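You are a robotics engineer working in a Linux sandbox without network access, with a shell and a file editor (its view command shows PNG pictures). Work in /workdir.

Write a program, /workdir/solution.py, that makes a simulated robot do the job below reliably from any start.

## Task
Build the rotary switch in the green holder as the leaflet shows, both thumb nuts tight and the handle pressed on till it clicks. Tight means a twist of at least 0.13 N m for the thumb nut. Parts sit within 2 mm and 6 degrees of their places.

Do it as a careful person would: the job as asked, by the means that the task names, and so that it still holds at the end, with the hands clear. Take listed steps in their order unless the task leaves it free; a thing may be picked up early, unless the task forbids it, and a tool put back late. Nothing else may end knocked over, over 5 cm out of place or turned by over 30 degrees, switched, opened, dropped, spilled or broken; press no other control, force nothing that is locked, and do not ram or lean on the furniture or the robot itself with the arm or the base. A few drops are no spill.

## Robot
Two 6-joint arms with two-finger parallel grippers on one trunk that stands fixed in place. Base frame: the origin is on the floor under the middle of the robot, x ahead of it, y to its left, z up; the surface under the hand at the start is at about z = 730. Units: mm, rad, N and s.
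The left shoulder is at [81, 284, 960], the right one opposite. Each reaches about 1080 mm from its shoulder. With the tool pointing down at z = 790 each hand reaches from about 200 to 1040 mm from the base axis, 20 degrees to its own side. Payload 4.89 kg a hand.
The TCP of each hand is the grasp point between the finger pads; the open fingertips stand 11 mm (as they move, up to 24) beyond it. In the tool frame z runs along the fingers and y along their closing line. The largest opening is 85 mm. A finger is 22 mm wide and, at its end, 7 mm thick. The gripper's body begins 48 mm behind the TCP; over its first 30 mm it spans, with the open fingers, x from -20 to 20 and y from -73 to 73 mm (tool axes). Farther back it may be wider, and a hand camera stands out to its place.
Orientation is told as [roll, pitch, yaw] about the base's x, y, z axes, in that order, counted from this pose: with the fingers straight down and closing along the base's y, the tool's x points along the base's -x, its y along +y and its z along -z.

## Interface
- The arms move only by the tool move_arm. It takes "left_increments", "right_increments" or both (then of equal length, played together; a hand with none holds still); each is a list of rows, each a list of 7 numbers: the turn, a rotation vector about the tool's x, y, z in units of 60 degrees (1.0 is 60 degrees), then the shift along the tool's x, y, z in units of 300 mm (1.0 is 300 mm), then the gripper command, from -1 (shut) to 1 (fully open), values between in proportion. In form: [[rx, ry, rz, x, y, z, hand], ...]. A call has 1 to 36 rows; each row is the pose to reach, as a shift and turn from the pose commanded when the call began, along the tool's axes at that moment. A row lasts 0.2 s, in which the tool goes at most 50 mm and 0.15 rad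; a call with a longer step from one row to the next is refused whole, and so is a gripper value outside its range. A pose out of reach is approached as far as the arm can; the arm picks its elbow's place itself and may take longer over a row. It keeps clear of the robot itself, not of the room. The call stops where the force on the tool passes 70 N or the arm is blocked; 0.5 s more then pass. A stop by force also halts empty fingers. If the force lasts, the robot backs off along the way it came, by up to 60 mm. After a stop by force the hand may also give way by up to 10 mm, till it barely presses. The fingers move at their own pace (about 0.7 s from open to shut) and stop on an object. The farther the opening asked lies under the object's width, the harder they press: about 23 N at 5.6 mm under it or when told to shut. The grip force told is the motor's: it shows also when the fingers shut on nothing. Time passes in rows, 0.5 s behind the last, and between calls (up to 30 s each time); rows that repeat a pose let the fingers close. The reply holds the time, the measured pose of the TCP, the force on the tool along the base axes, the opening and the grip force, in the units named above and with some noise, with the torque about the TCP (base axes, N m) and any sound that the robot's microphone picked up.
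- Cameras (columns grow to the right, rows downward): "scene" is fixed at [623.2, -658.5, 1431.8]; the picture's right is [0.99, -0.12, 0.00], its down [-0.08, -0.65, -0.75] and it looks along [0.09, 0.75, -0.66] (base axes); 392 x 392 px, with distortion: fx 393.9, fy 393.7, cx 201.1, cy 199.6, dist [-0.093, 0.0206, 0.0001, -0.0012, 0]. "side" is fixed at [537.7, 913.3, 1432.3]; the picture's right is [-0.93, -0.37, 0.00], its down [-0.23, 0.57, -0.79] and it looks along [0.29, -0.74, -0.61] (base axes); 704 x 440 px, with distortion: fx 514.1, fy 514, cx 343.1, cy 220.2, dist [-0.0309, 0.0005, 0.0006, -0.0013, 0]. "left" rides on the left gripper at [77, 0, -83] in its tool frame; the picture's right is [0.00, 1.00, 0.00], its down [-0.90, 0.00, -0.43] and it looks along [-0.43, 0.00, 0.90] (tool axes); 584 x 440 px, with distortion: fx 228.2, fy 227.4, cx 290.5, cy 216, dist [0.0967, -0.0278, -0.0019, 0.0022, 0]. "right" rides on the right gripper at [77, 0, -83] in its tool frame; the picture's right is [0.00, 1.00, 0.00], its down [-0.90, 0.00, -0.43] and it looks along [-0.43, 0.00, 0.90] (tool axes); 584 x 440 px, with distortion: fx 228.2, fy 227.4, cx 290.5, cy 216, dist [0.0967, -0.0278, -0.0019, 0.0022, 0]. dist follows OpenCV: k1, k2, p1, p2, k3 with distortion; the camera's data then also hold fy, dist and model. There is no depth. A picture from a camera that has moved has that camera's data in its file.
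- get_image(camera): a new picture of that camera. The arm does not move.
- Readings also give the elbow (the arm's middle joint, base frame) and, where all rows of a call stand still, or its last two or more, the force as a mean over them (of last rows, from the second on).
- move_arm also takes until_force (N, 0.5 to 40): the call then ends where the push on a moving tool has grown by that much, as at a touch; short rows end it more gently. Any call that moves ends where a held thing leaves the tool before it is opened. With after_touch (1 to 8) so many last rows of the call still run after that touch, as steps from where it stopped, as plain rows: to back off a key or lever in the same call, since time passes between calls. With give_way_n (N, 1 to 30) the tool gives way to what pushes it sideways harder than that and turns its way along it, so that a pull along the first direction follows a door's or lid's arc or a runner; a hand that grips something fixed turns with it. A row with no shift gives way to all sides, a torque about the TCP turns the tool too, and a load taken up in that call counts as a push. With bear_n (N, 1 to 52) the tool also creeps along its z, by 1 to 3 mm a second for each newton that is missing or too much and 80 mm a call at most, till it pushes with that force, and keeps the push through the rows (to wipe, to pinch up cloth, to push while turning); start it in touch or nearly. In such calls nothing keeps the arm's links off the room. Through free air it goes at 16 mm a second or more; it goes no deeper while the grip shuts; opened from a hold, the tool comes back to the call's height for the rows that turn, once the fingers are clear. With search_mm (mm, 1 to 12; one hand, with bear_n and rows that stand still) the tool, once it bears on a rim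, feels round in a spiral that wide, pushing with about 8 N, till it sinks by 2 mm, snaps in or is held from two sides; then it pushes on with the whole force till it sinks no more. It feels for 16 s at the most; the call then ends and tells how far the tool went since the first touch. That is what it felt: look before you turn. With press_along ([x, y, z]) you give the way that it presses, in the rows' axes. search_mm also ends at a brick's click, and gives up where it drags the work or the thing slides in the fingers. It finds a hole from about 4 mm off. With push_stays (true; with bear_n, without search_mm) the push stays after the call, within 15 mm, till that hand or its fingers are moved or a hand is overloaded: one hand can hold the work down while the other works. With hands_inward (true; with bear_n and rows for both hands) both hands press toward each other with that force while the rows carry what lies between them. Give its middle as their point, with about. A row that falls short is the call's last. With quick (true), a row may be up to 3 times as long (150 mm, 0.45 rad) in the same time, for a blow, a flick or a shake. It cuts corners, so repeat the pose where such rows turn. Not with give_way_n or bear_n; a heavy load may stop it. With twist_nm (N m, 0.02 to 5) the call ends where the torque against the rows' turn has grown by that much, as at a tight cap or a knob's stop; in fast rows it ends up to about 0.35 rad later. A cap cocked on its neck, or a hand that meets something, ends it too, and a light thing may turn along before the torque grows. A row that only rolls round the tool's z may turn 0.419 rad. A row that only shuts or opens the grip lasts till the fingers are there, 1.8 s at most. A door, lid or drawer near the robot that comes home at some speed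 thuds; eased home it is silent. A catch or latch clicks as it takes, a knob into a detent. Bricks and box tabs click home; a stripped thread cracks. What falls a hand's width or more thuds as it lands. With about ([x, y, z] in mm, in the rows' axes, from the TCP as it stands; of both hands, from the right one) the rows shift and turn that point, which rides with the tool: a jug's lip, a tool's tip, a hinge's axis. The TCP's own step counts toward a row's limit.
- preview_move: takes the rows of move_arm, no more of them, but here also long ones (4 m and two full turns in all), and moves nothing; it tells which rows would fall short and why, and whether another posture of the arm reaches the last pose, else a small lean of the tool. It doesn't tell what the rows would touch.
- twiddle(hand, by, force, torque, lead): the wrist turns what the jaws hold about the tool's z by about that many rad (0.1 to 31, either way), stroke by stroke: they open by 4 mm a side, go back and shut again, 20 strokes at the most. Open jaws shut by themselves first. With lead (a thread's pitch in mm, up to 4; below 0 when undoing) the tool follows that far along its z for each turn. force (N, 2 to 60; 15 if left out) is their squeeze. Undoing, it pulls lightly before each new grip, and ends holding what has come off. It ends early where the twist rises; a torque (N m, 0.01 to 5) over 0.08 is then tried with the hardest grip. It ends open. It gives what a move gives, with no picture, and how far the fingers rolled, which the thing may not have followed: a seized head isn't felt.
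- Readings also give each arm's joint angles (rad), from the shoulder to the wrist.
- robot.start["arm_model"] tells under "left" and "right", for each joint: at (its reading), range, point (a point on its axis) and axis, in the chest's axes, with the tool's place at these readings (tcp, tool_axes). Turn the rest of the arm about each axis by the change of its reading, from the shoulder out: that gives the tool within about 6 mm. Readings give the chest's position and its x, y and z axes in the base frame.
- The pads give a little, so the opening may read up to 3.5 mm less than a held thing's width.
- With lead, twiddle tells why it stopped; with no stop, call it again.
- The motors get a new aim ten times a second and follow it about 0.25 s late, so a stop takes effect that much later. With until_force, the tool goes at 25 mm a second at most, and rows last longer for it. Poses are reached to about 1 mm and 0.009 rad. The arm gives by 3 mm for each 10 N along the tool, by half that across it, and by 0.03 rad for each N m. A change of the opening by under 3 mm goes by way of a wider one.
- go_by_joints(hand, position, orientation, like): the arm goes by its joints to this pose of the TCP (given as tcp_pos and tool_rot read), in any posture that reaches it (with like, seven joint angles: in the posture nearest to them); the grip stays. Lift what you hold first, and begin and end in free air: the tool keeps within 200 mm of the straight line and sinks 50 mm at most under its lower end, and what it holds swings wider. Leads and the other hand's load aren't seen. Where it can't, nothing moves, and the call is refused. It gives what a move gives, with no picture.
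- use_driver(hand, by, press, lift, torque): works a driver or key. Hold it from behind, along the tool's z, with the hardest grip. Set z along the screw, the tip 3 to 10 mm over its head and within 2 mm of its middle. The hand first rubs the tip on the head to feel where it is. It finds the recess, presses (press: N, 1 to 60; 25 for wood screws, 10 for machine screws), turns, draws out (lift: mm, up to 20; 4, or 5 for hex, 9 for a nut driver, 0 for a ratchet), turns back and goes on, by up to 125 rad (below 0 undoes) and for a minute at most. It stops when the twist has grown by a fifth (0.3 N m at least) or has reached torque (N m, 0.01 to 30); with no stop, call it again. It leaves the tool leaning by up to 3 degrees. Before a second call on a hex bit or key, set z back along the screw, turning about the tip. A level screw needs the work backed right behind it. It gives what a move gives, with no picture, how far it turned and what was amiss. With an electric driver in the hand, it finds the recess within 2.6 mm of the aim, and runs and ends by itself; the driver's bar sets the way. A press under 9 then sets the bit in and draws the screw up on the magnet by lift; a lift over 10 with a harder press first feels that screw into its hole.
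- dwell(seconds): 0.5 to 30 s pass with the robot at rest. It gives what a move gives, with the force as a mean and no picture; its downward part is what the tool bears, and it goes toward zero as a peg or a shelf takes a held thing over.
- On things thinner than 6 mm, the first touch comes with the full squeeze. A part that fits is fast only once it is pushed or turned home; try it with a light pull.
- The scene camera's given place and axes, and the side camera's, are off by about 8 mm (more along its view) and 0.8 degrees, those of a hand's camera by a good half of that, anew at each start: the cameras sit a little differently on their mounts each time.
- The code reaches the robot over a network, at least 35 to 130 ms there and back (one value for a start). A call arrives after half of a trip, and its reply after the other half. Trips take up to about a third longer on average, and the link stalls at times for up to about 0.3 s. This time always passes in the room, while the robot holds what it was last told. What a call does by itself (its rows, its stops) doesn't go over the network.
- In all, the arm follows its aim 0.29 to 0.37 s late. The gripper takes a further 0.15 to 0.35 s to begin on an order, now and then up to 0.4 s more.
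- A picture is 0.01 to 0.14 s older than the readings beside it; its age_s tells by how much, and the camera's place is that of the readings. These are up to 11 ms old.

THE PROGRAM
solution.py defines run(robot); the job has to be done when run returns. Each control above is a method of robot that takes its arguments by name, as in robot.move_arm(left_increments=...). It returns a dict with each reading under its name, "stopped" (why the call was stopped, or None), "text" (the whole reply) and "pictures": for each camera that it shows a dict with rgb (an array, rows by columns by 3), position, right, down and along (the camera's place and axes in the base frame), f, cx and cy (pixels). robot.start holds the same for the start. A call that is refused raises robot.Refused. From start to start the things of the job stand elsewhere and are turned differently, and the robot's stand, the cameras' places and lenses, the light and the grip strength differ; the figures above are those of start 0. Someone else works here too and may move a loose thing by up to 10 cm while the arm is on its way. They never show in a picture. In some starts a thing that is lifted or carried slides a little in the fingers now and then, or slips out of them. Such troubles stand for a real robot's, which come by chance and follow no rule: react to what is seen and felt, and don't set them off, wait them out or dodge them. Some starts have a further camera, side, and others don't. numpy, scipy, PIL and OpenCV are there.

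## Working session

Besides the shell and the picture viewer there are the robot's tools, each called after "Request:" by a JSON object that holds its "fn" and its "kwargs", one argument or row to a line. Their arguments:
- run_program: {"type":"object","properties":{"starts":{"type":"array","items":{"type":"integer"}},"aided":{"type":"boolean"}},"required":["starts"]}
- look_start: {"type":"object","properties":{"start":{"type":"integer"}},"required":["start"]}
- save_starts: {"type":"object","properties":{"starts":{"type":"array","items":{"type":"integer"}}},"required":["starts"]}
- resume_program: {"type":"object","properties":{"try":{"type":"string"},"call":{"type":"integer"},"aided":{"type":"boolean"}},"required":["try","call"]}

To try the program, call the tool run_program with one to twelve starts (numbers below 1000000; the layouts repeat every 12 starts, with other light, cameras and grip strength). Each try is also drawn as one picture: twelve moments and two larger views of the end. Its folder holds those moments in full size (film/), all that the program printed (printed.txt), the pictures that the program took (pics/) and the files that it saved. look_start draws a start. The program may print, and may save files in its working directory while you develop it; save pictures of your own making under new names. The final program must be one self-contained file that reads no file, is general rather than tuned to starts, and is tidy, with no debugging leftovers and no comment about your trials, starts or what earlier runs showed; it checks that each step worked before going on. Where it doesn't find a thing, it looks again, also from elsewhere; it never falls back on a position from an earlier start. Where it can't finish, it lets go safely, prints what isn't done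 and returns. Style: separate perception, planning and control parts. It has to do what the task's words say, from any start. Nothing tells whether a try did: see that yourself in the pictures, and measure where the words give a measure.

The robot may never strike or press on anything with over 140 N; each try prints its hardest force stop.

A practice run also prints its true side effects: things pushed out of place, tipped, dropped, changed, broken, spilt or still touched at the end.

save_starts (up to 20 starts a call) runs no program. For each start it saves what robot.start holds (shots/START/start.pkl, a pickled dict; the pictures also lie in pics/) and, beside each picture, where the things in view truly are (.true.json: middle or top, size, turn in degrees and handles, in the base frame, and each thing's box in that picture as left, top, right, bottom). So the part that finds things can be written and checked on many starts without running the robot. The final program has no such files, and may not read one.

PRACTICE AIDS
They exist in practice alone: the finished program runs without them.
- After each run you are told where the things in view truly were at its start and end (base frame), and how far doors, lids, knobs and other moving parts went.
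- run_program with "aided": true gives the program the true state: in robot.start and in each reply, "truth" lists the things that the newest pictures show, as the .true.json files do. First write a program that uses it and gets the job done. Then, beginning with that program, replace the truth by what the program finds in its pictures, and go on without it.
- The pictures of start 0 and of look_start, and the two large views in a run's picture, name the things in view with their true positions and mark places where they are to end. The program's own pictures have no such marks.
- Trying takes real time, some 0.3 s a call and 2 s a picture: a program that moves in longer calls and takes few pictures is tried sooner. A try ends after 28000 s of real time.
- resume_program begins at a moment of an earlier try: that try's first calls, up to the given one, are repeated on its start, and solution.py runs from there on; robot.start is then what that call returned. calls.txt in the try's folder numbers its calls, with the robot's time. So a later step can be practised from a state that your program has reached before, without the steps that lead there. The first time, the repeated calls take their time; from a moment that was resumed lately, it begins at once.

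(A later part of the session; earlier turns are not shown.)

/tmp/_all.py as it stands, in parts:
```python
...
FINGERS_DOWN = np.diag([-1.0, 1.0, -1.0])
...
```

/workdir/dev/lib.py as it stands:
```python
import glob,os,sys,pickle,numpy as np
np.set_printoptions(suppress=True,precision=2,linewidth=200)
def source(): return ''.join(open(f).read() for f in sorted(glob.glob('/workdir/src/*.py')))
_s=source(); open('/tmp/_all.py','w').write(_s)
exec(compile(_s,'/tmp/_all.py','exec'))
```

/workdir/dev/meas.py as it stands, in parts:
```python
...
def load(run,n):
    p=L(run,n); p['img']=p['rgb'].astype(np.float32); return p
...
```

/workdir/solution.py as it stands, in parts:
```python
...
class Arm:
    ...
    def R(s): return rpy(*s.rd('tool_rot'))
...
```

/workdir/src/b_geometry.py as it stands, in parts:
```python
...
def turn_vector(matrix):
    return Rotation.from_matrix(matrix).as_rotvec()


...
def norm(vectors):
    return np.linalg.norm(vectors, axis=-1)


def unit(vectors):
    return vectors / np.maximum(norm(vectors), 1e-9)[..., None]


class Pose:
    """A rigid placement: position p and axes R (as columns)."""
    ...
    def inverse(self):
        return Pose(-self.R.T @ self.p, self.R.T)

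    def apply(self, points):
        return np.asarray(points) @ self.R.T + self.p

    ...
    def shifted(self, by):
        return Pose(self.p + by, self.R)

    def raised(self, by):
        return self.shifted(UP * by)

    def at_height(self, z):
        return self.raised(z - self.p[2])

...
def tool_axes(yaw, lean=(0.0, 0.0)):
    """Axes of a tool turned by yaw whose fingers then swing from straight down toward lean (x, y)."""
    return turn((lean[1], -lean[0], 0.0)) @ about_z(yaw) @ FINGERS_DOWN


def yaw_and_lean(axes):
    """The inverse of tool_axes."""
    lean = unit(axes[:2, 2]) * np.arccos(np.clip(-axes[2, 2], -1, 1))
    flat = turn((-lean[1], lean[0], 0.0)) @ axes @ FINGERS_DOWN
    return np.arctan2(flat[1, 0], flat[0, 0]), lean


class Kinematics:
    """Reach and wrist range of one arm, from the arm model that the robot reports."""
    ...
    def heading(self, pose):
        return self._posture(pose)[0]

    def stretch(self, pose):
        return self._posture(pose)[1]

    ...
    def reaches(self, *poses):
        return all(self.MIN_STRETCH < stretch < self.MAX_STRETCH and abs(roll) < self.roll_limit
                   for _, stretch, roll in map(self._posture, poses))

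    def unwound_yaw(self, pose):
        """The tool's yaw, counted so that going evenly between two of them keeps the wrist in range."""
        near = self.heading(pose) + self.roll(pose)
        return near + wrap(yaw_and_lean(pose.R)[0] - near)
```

```bash
cd /workdir/src
cat > f_control.py <<'E'

# ======================================================================================
# Control
# ======================================================================================

class Trouble(Exception):
    """A step did not go as planned."""


class Arm:
    """One arm with its gripper and camera. Goals are poses of the TCP in the base frame."""

    ROW_SHIFT = 45.0
    ROW_TURN = 0.14
    ROWS_PER_CALL = 30
    TURN_PER_CALL = 2.6

    def __init__(self, robot, side):
        self.robot, self.side = robot, side
        self.readings = dict(robot.start)
        self.kinematics = Kinematics(robot.start['arm_model'][side], np.array(robot.start['chest position']))
        self.aim = self.pose
        self.opening = FULL_GAP
        self.mount = CameraMount()

    def _reading(self, name):
        return np.array(self.readings[f'{self.side}_{name}'], float)

    @property
    def pose(self):
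        return Pose(self._reading('tcp_pos'),
                    Rotation.from_euler('xyz', self._reading('tool_rot')).as_matrix() @ FINGERS_DOWN)

    @property
    def gap(self):
        return float(self._reading('finger_gap'))

    @property
    def force(self):
        return self._reading('wrist_force')

    def _note(self, reply):
        self.readings.update(reply)
        return reply

    def _send(self, poses, **options):
        """One call of move_arm through the given poses."""
        grip = float(np.clip(2 * self.opening / FULL_GAP - 1, -1, 1))
        steps = [self.aim.inverse() @ pose for pose in poses]
        rows = [[*map(float, turn_vector(s.R) / (np.pi / 3)), *map(float, s.p / 300), grip] for s in steps]
        reply = self._note(self.robot.move_arm(**{f'{self.side}_increments': rows}, **options))
        yielding = 'bear_n' in options or 'give_way_n' in options
        self.aim = self.pose if reply['stopped'] or yielding else poses[-1]
        return reply

    def _line(self, start, goal, row_shift):
        """Poses from start to goal, a row apart."""
        yaws = [self.kinematics.unwound_yaw(p) for p in (start, goal)]
        return line_of_poses(start, goal, yaws, row_shift, self.ROW_TURN)

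    def move(self, *goals, rest=2, row_shift=ROW_SHIFT, **options):
        """Goes through the goals in straight lines. Returns why it was stopped, or None."""
        here = self.pose
        askew = norm(turn_vector(here.R.T @ self.aim.R)) > 0.02
        self.aim = Pose(here.p, here.R if askew else self.aim.R)
        poses = []
        for goal in goals:
            poses += self._line(poses[-1] if poses else self.aim, goal, row_shift)
        while poses:
            turns = [norm(turn_vector(self.aim.R.T @ p.R)) for p in poses[:self.ROWS_PER_CALL]]
            count = next((i for i, a in enumerate(turns) if a > self.TURN_PER_CALL), len(turns))
            batch, poses = poses[:count], poses[count:]
            stopped = self._send(batch + ([] if poses else batch[-1:] * rest), **options)['stopped']
            if stopped:
                return stopped
        return None

    def settle(self, goal, tolerance=0.35, tries=10):
        """Repeats small corrections until the TCP stands over the goal. Returns the sideways error."""
        for _ in range(tries):
            error = goal.p - self.pose.p
            if norm(error[:2]) <= tolerance and abs(error[2]) <= 1.5:
                break
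            self._send([Pose(self.aim.p + error, goal.R)])
        return norm((goal.p - self.pose.p)[:2])

    def set_gap(self, gap):
        """Opens or shuts the fingers and waits for them. Returns the opening that they reach."""
        self.opening = gap
        self._send([self.aim])
        return self.gap

    def dwell(self, seconds=0.5):
        self._note(self.robot.dwell(seconds=seconds))

    def look(self):
        picture = self.robot.get_image(camera=self.side)['pictures'][self.side]
        return View(picture, self.mount, self.gap)

E
cat > c_kit.py <<'E'

# ======================================================================================
# The hand and the kit
# ======================================================================================

TABLE = 730.0
FULL_GAP = 85.0
CAMERA_TILT = np.arctan2(0.43, 0.9028)
CAMERA_IN_TOOL = Pose((76.9, 0.0, -82.75), np.array([[0, -np.cos(CAMERA_TILT), -np.sin(CAMERA_TILT)],
                                                     [1, 0, 0],
                                                     [0, -np.sin(CAMERA_TILT), np.cos(CAMERA_TILT)]]))


def fingertip(gap):
    """How far the fingertips stand beyond the TCP: they swing on links as the gripper shuts."""
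    return np.sqrt(57.5 ** 2 - (37 - (85.4 - gap) / 2) ** 2) - 33


def hand_boxes(gap):
    """The hand as boxes (low corner, high corner) in the tool frame; each has a mirror image in y."""
    half, tip = gap / 2, fingertip(gap)
    return np.array([
        [(-11, half, tip - 5), (11, half + 7, tip)],
        [(-11, half, tip - 38), (11, half + 13, tip - 5)],
        [(-14, half, tip - 58), (14, half + 31, tip - 38)],
        [(-19.5, 7, -48), (19.5, half + 19, tip - 37)],
        [(-20, 0, -107), (20, 75, -48)],
        [(-58, 0, -150), (40, 40, -85)],
        [(40, 0, -130), (98, 28, -78)],
        [(-60, 0, -310), (60, 60, -150)]], float)

E
cat > d_perception.py <<'E'

class CameraMount:
    pass

class View:
    def __init__(self, picture, mount, gap):
        self.picture = picture
E
cat > e_planning.py <<'E'

# ======================================================================================
# Planning
# ======================================================================================

CLEAR_HEIGHT = TABLE + 115


def line_of_poses(start, goal, yaws, shift, angle):
    """Poses from start (left out) to goal, at most shift and angle apart; yaws are both ends' yaws."""
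    leans = [yaw_and_lean(p.R)[1] for p in (start, goal)]
    swing = np.hypot(yaws[1] - yaws[0], norm(leans[1] - leans[0])) * 1.05
    count = max(1, int(np.ceil(max(norm(goal.p - start.p) / shift, swing / angle))))
    return [Pose(start.p + (goal.p - start.p) * t,
                 tool_axes(yaws[0] + (yaws[1] - yaws[0]) * t, leans[0] + (leans[1] - leans[0]) * t))
            for t in np.arange(1, count + 1) / count]


def clearance(tool, gap, points):
    """The least distance from the hand to any of the points; 0 where one is inside it."""
    local = tool.local(points)
    local = local[(np.abs(local[:, :2]) < 140).all(1)]
    if not len(local):
        return 40.0
    local[:, 1] = np.abs(local[:, 1])
    boxes = hand_boxes(gap)
    outside = np.maximum(np.maximum(boxes[:, 0] - local[:, None], local[:, None] - boxes[:, 1]), 0)
    return min(norm(outside).min(), 40.0)


def lowest_point(tool, gap):
    corners = [(x, s * y, z) for box in hand_boxes(gap) for x, y, z in product(*box.T) for s in (-1, 1)]
    return tool.apply(corners)[:, 2].min()


def leaflet_points(holder_xy):
    """The leaflet, which leans back behind the holder."""
    up, across = np.meshgrid(np.arange(0, 305, 8.0), np.arange(-220, 215, 8.0))
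    up, across = up.ravel(), across.ravel()
    return np.c_[holder_xy[0] + 193 + up * 0.5, holder_xy[1] + across, TABLE + up * 0.866]


def viewing_pose(kinematics, target, distance, obstacles, yaw=0.0, slant=(0.0, -0.35), floor=CLEAR_HEIGHT):
    """A tool pose that shows the target at the given slant (x, y) from the camera's axis.

    Of the poses that are in reach and clear, it is the one nearest to upright and to the given yaw.
    """
    ray = CAMERA_IN_TOOL.p + CAMERA_IN_TOOL.R @ unit(np.array([*slant, 1.0])) * distance
    outward = unit((target - kinematics.shoulder)[:2])
    options = sorted(product(np.arange(0, 0.8, 0.1), np.radians(np.arange(-180, 180, 20))),
                     key=lambda o: 4 * o[0] + abs(o[1]) / 2)
    for lean, change in options:
        axes = tool_axes(yaw + change, outward * lean)
        pose = Pose(target - axes @ ray, axes)
        pose = pose.raised(max(0.0, floor - lowest_point(pose, FULL_GAP)))
        if (kinematics.reaches(pose) and kinematics.stretch(pose) < 0.98
                and clearance(pose, FULL_GAP, obstacles) > 25):
            return pose
    return None

E
cat > /workdir/dev/build.py <<'E'
import sys,glob
s=''.join(open(f).read() for f in sorted(glob.glob('/workdir/src/*.py')))
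for f in sys.argv[1:]: s+='\n\n'+open(f'/workdir/dev/{f}.py').read()
open('/workdir/solution.py','w').write(s.rstrip('\n')+'\n'); compile(s,'solution.py','exec'); print(len(s.splitlines()),'lines')
E
cat > /workdir/dev/x_collect.py <<'E'
import pickle,os
HOLDERS=[(840,105),(790,55),(640,55),(790,155),(790,-45),(740,5),(640,55),(790,5),(840,5),(790,105),(840,-45),(790,5)]
def plan_collect(kins,h):
    leaf=leaflet_points(h); H=np.array([*h,TABLE+18]); out={'left':[],'right':[]}
    for side,k in kins.items():
        head=k.heading(Pose(H,tool_axes(0)))
        s=1 if side=='left' else -1
        for i,(yaw,sl,d) in enumerate([(-2.6,(0,-.35),200),(-1.57,(.5,-.4),230),(-.6,(-.5,-.15),230),(0.4,(0,-.05),205),(1.57,(-.5,-.45),230),(2.6,(.45,-.15),230)]):
            out[side].append((f'cal_{side}_{i}',viewing_pose(k,H,d,leaf,head+yaw,sl)))
    for j,dy in enumerate((-340,-115,110,335)):
        for i,dx in enumerate((-220,-30,160)):
            T=np.array([h[0]+dx,h[1]+dy,TABLE]); side='left' if T[1]>0 else 'right'
            out[side].append((f'sur_{side}_{i}{j}',viewing_pose(kins[side],T,240,leaf,0.0)))
    return out
def run(robot):
    n=int(os.getcwd().split('start')[-1]); h=HOLDERS[n%12]
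    arms={s:Arm(robot,s) for s in ('left','right')}
    park={s:Pose((420,470*k,1050),tool_axes(0)) for s,k in (('left',1),('right',-1))}
    data={}
    def shot(a,name):
        v=a.look(); data[name]=dict(v.picture,tcp=a.pose.p,R=a.pose.R,gap=a.gap)
    plan=plan_collect({s:a.kinematics for s,a in arms.items()},h)
    for s,a in arms.items(): a.move(park[s])
    data['scene']=robot.get_image(camera='scene')['pictures']['scene']
    for s,a in arms.items():
        a.move(Pose((600,60 if s=='left' else -60,1080),tool_axes(0,(.2,0)))); shot(a,'over_'+s)
        for name,p in plan[s]:
            if p is None: print('no pose',name); continue
            st=a.move(p,rest=3); shot(a,name)
            e=a.pose.p-p.p
            if st or norm(e)>3: print(name,st,e,a.readings['text'][:200])
        a.move(a.pose.at_height(950).shifted((-60,0,0)) if a.kinematics.reaches(a.pose.at_height(950).shifted((-60,0,0))) else a.pose,park[s])
    pickle.dump(data,open('data.pkl','wb')); print('time',a.readings['time'])
E
cd /workdir/dev; cat > /tmp/t.py <<'E'
import sys; sys.path.insert(0,'/workdir/dev')
from lib import *
exec(open('/workdir/dev/x_collect.py').read())
s=pickle.load(open(f'/workdir/shots/0/start.pkl','rb'))
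K={side:Kinematics(s['arm_model'][side],np.array(s['chest position'])) for side in ('left','right')}
for i in (0,2,8):
  for side,l in plan_collect(K,HOLDERS[i]).items():
    for n,p in l:
        if p is None: print(n,None); continue
        y,le=yaw_and_lean(p.R); print(i,n,p.p,np.degrees(y).round(),np.degrees(le).round(),round(K[side].stretch(p),3))
E
python /tmp/t.py; python build.py x_collect
```

```text
0 cal_left_0 [787.4   87.69 864.09] -162.0 [0. 0.] 0.861
0 cal_left_1 [731.5   64.43 873.44] -103.0 [0. 0.] 0.815
0 cal_left_2 [901.57 187.98 862.48] -27.0 [0. 0.] 0.95
0 cal_left_3 [838.13 104.67 856.18] 10.0 [0. 0.] 0.908
0 cal_left_4 [763.09 196.8  874.47] 77.0 [0. 0.] 0.789
0 cal_left_5 [893.47 183.3  866.27] 136.0 [0. 0.] 0.943
0 sur_left_02 [671.07 215.   885.86] 0.0 [0. 0.] 0.681
0 sur_left_12 [861.07 215.   885.86] 0.0 [0. 0.] 0.9
0 sur_left_22 [1003.89  225.28  893.64] 0.0 [17. -4.] 0.977
0 sur_left_03 [671.07 440.   885.86] 0.0 [0. 0.] 0.642
0 sur_left_13 [861.07 440.   885.86] 0.0 [0. 0.] 0.869
0 sur_left_23 [1002.74  438.97  893.98] -0.0 [17.  0.] 0.951
0 cal_right_0 [809.67  58.67 864.09] -123.0 [0. 0.] 0.971
0 cal_right_1 [780.47   5.62 873.44] -64.0 [0. 0.] 0.909
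0 cal_right_2 [748.77 153.51 862.48] 71.0 [0. 0.] 0.978
0 cal_right_3 [821.22  91.78 860.57] 49.0 [10.  6.] 0.942
0 cal_right_4 [722.63 128.81 874.47] 116.0 [0. 0.] 0.938
0 cal_right_5 [754.6  146.2  866.27] -125.0 [0. 0.] 0.979
0 sur_right_00 [ 671.07 -235.    885.86] 0.0 [0. 0.] 0.674
0 sur_right_10 [ 861.07 -235.    885.86] 0.0 [0. 0.] 0.894
0 sur_right_20 [1003.68 -244.33  893.7 ] -0.0 [17.  3.] 0.972
0 sur_right_01 [671.07 -10.   885.86] 0.0 [0. 0.] 0.79
0 sur_right_11 [857.99 -27.47 885.86] -20.0 [0. 0.] 0.976
0 sur_right_21 [981.85 -67.82 882.4 ] -40.0 [21.  9.] 0.976
2 cal_left_0 [585.49  45.26 864.09] -170.0 [0. 0.] 0.674
2 cal_left_1 [526.87  30.08 873.44] -111.0 [0. 0.] 0.633
2 cal_left_2 [733.38  99.23 862.48] -55.0 [0. 0.] 0.795
2 cal_left_3 [638.1   54.93 856.18] 2.0 [0. 0.] 0.718
2 cal_left_4 [576.75 156.7  874.47] 69.0 [0. 0.] 0.6
2 cal_left_5 [703.95 125.01 866.27] 128.0 [0. 0.] 0.751
2 sur_left_02 [471.07 165.   885.86] 0.0 [0. 0.] 0.491
2 sur_left_12 [661.07 165.   885.86] 0.0 [0. 0.] 0.691
2 sur_left_22 [851.07 165.   885.86] 0.0 [0. 0.] 0.905
2 sur_left_03 [471.07 390.   885.86] 0.0 [0. 0.] 0.41
2 sur_left_13 [661.07 390.   885.86] 0.0 [0. 0.] 0.63
2 sur_left_23 [851.07 390.   885.86] 0.0 [0. 0.] 0.857
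2 cal_right_0 [612.36   7.01 864.09] -120.0 [0. 0.] 0.738
2 cal_right_1 [586.24 -47.61 873.44] -61.0 [0. 0.] 0.677
2 cal_right_2 [666.27 154.93 862.48] -5.0 [0. 0.] 0.905
2 cal_right_3 [638.83  53.5  856.18] 52.0 [0. 0.] 0.796
2 cal_right_4 [521.46  72.07 874.47] 119.0 [0. 0.] 0.713
2 cal_right_5 [627.59 149.   866.27] 178.0 [0. 0.] 0.867
2 sur_right_00 [ 471.07 -285.    885.86] 0.0 [0. 0.] 0.433
2 sur_right_10 [ 661.07 -285.    885.86] 0.0 [0. 0.] 0.647
2 sur_right_20 [ 851.07 -285.    885.86] 0.0 [0. 0.] 0.871
2 sur_right_01 [471.07 -60.   885.86] 0.0 [0. 0.] 0.565
2 sur_right_11 [661.07 -60.   885.86] 0.0 [0. 0.] 0.748
2 sur_right_21 [851.07 -60.   885.86] 0.0 [0. 0.] 0.951
8 cal_left_0 [785.78  -6.27 864.09] -168.0 [0. 0.] 0.912
8 cal_left_1 [727.62 -23.1  873.44] -109.0 [0. 0.] 0.866
8 cal_left_2 [880.44 100.08 862.48] -14.0 [0. 0.] 0.959
8 cal_left_3 [838.1    4.88 856.18] 4.0 [0. 0.] 0.959
8 cal_left_4 [773.91 104.88 874.47] 71.0 [0. 0.] 0.841
8 cal_left_5 [873.66  93.64 866.27] 150.0 [0. 0.] 0.955
8 sur_left_02 [671.07 115.   885.86] 0.0 [0. 0.] 0.727
8 sur_left_12 [861.07 115.   885.86] 0.0 [0. 0.] 0.937
8 sur_left_22 [989.69 134.91 892.47] -0.0 [22. -7.] 0.96
8 sur_left_03 [671.07 340.   885.86] 0.0 [0. 0.] 0.647
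8 sur_left_13 [861.07 340.   885.86] 0.0 [0. 0.] 0.874
8 sur_left_23 [1002.91  344.09  893.93] 0.0 [17. -1.] 0.955
8 cal_right_0 [805.11 -38.   864.09] -129.0 [0. 0.] 0.907
8 cal_right_1 [770.67 -87.8  873.44] -70.0 [0. 0.] 0.845
8 cal_right_2 [779.03  88.42 862.48] 46.0 [0. 0.] 0.959
8 cal_right_3 [838.61   3.71 856.18] 43.0 [0. 0.] 0.965
8 cal_right_4 [725.66  40.63 874.47] 110.0 [0. 0.] 0.876
8 cal_right_5 [759.24  54.68 866.27] -131.0 [0. 0.] 0.917
8 sur_right_00 [ 671.07 -335.    885.86] 0.0 [0. 0.] 0.648
8 sur_right_10 [ 861.07 -335.    885.86] 0.0 [0. 0.] 0.874
8 sur_right_20 [1002.94 -339.36  893.93] -0.0 [17.  2.] 0.956
8 sur_right_01 [ 671.07 -110.    885.86] 0.0 [0. 0.] 0.73
8 sur_right_11 [ 861.07 -110.    885.86] 0.0 [0. 0.] 0.939
8 sur_right_21 [ 989.8  -130.21  892.44] -0.0 [22.  7.] 0.962
380 lines
```

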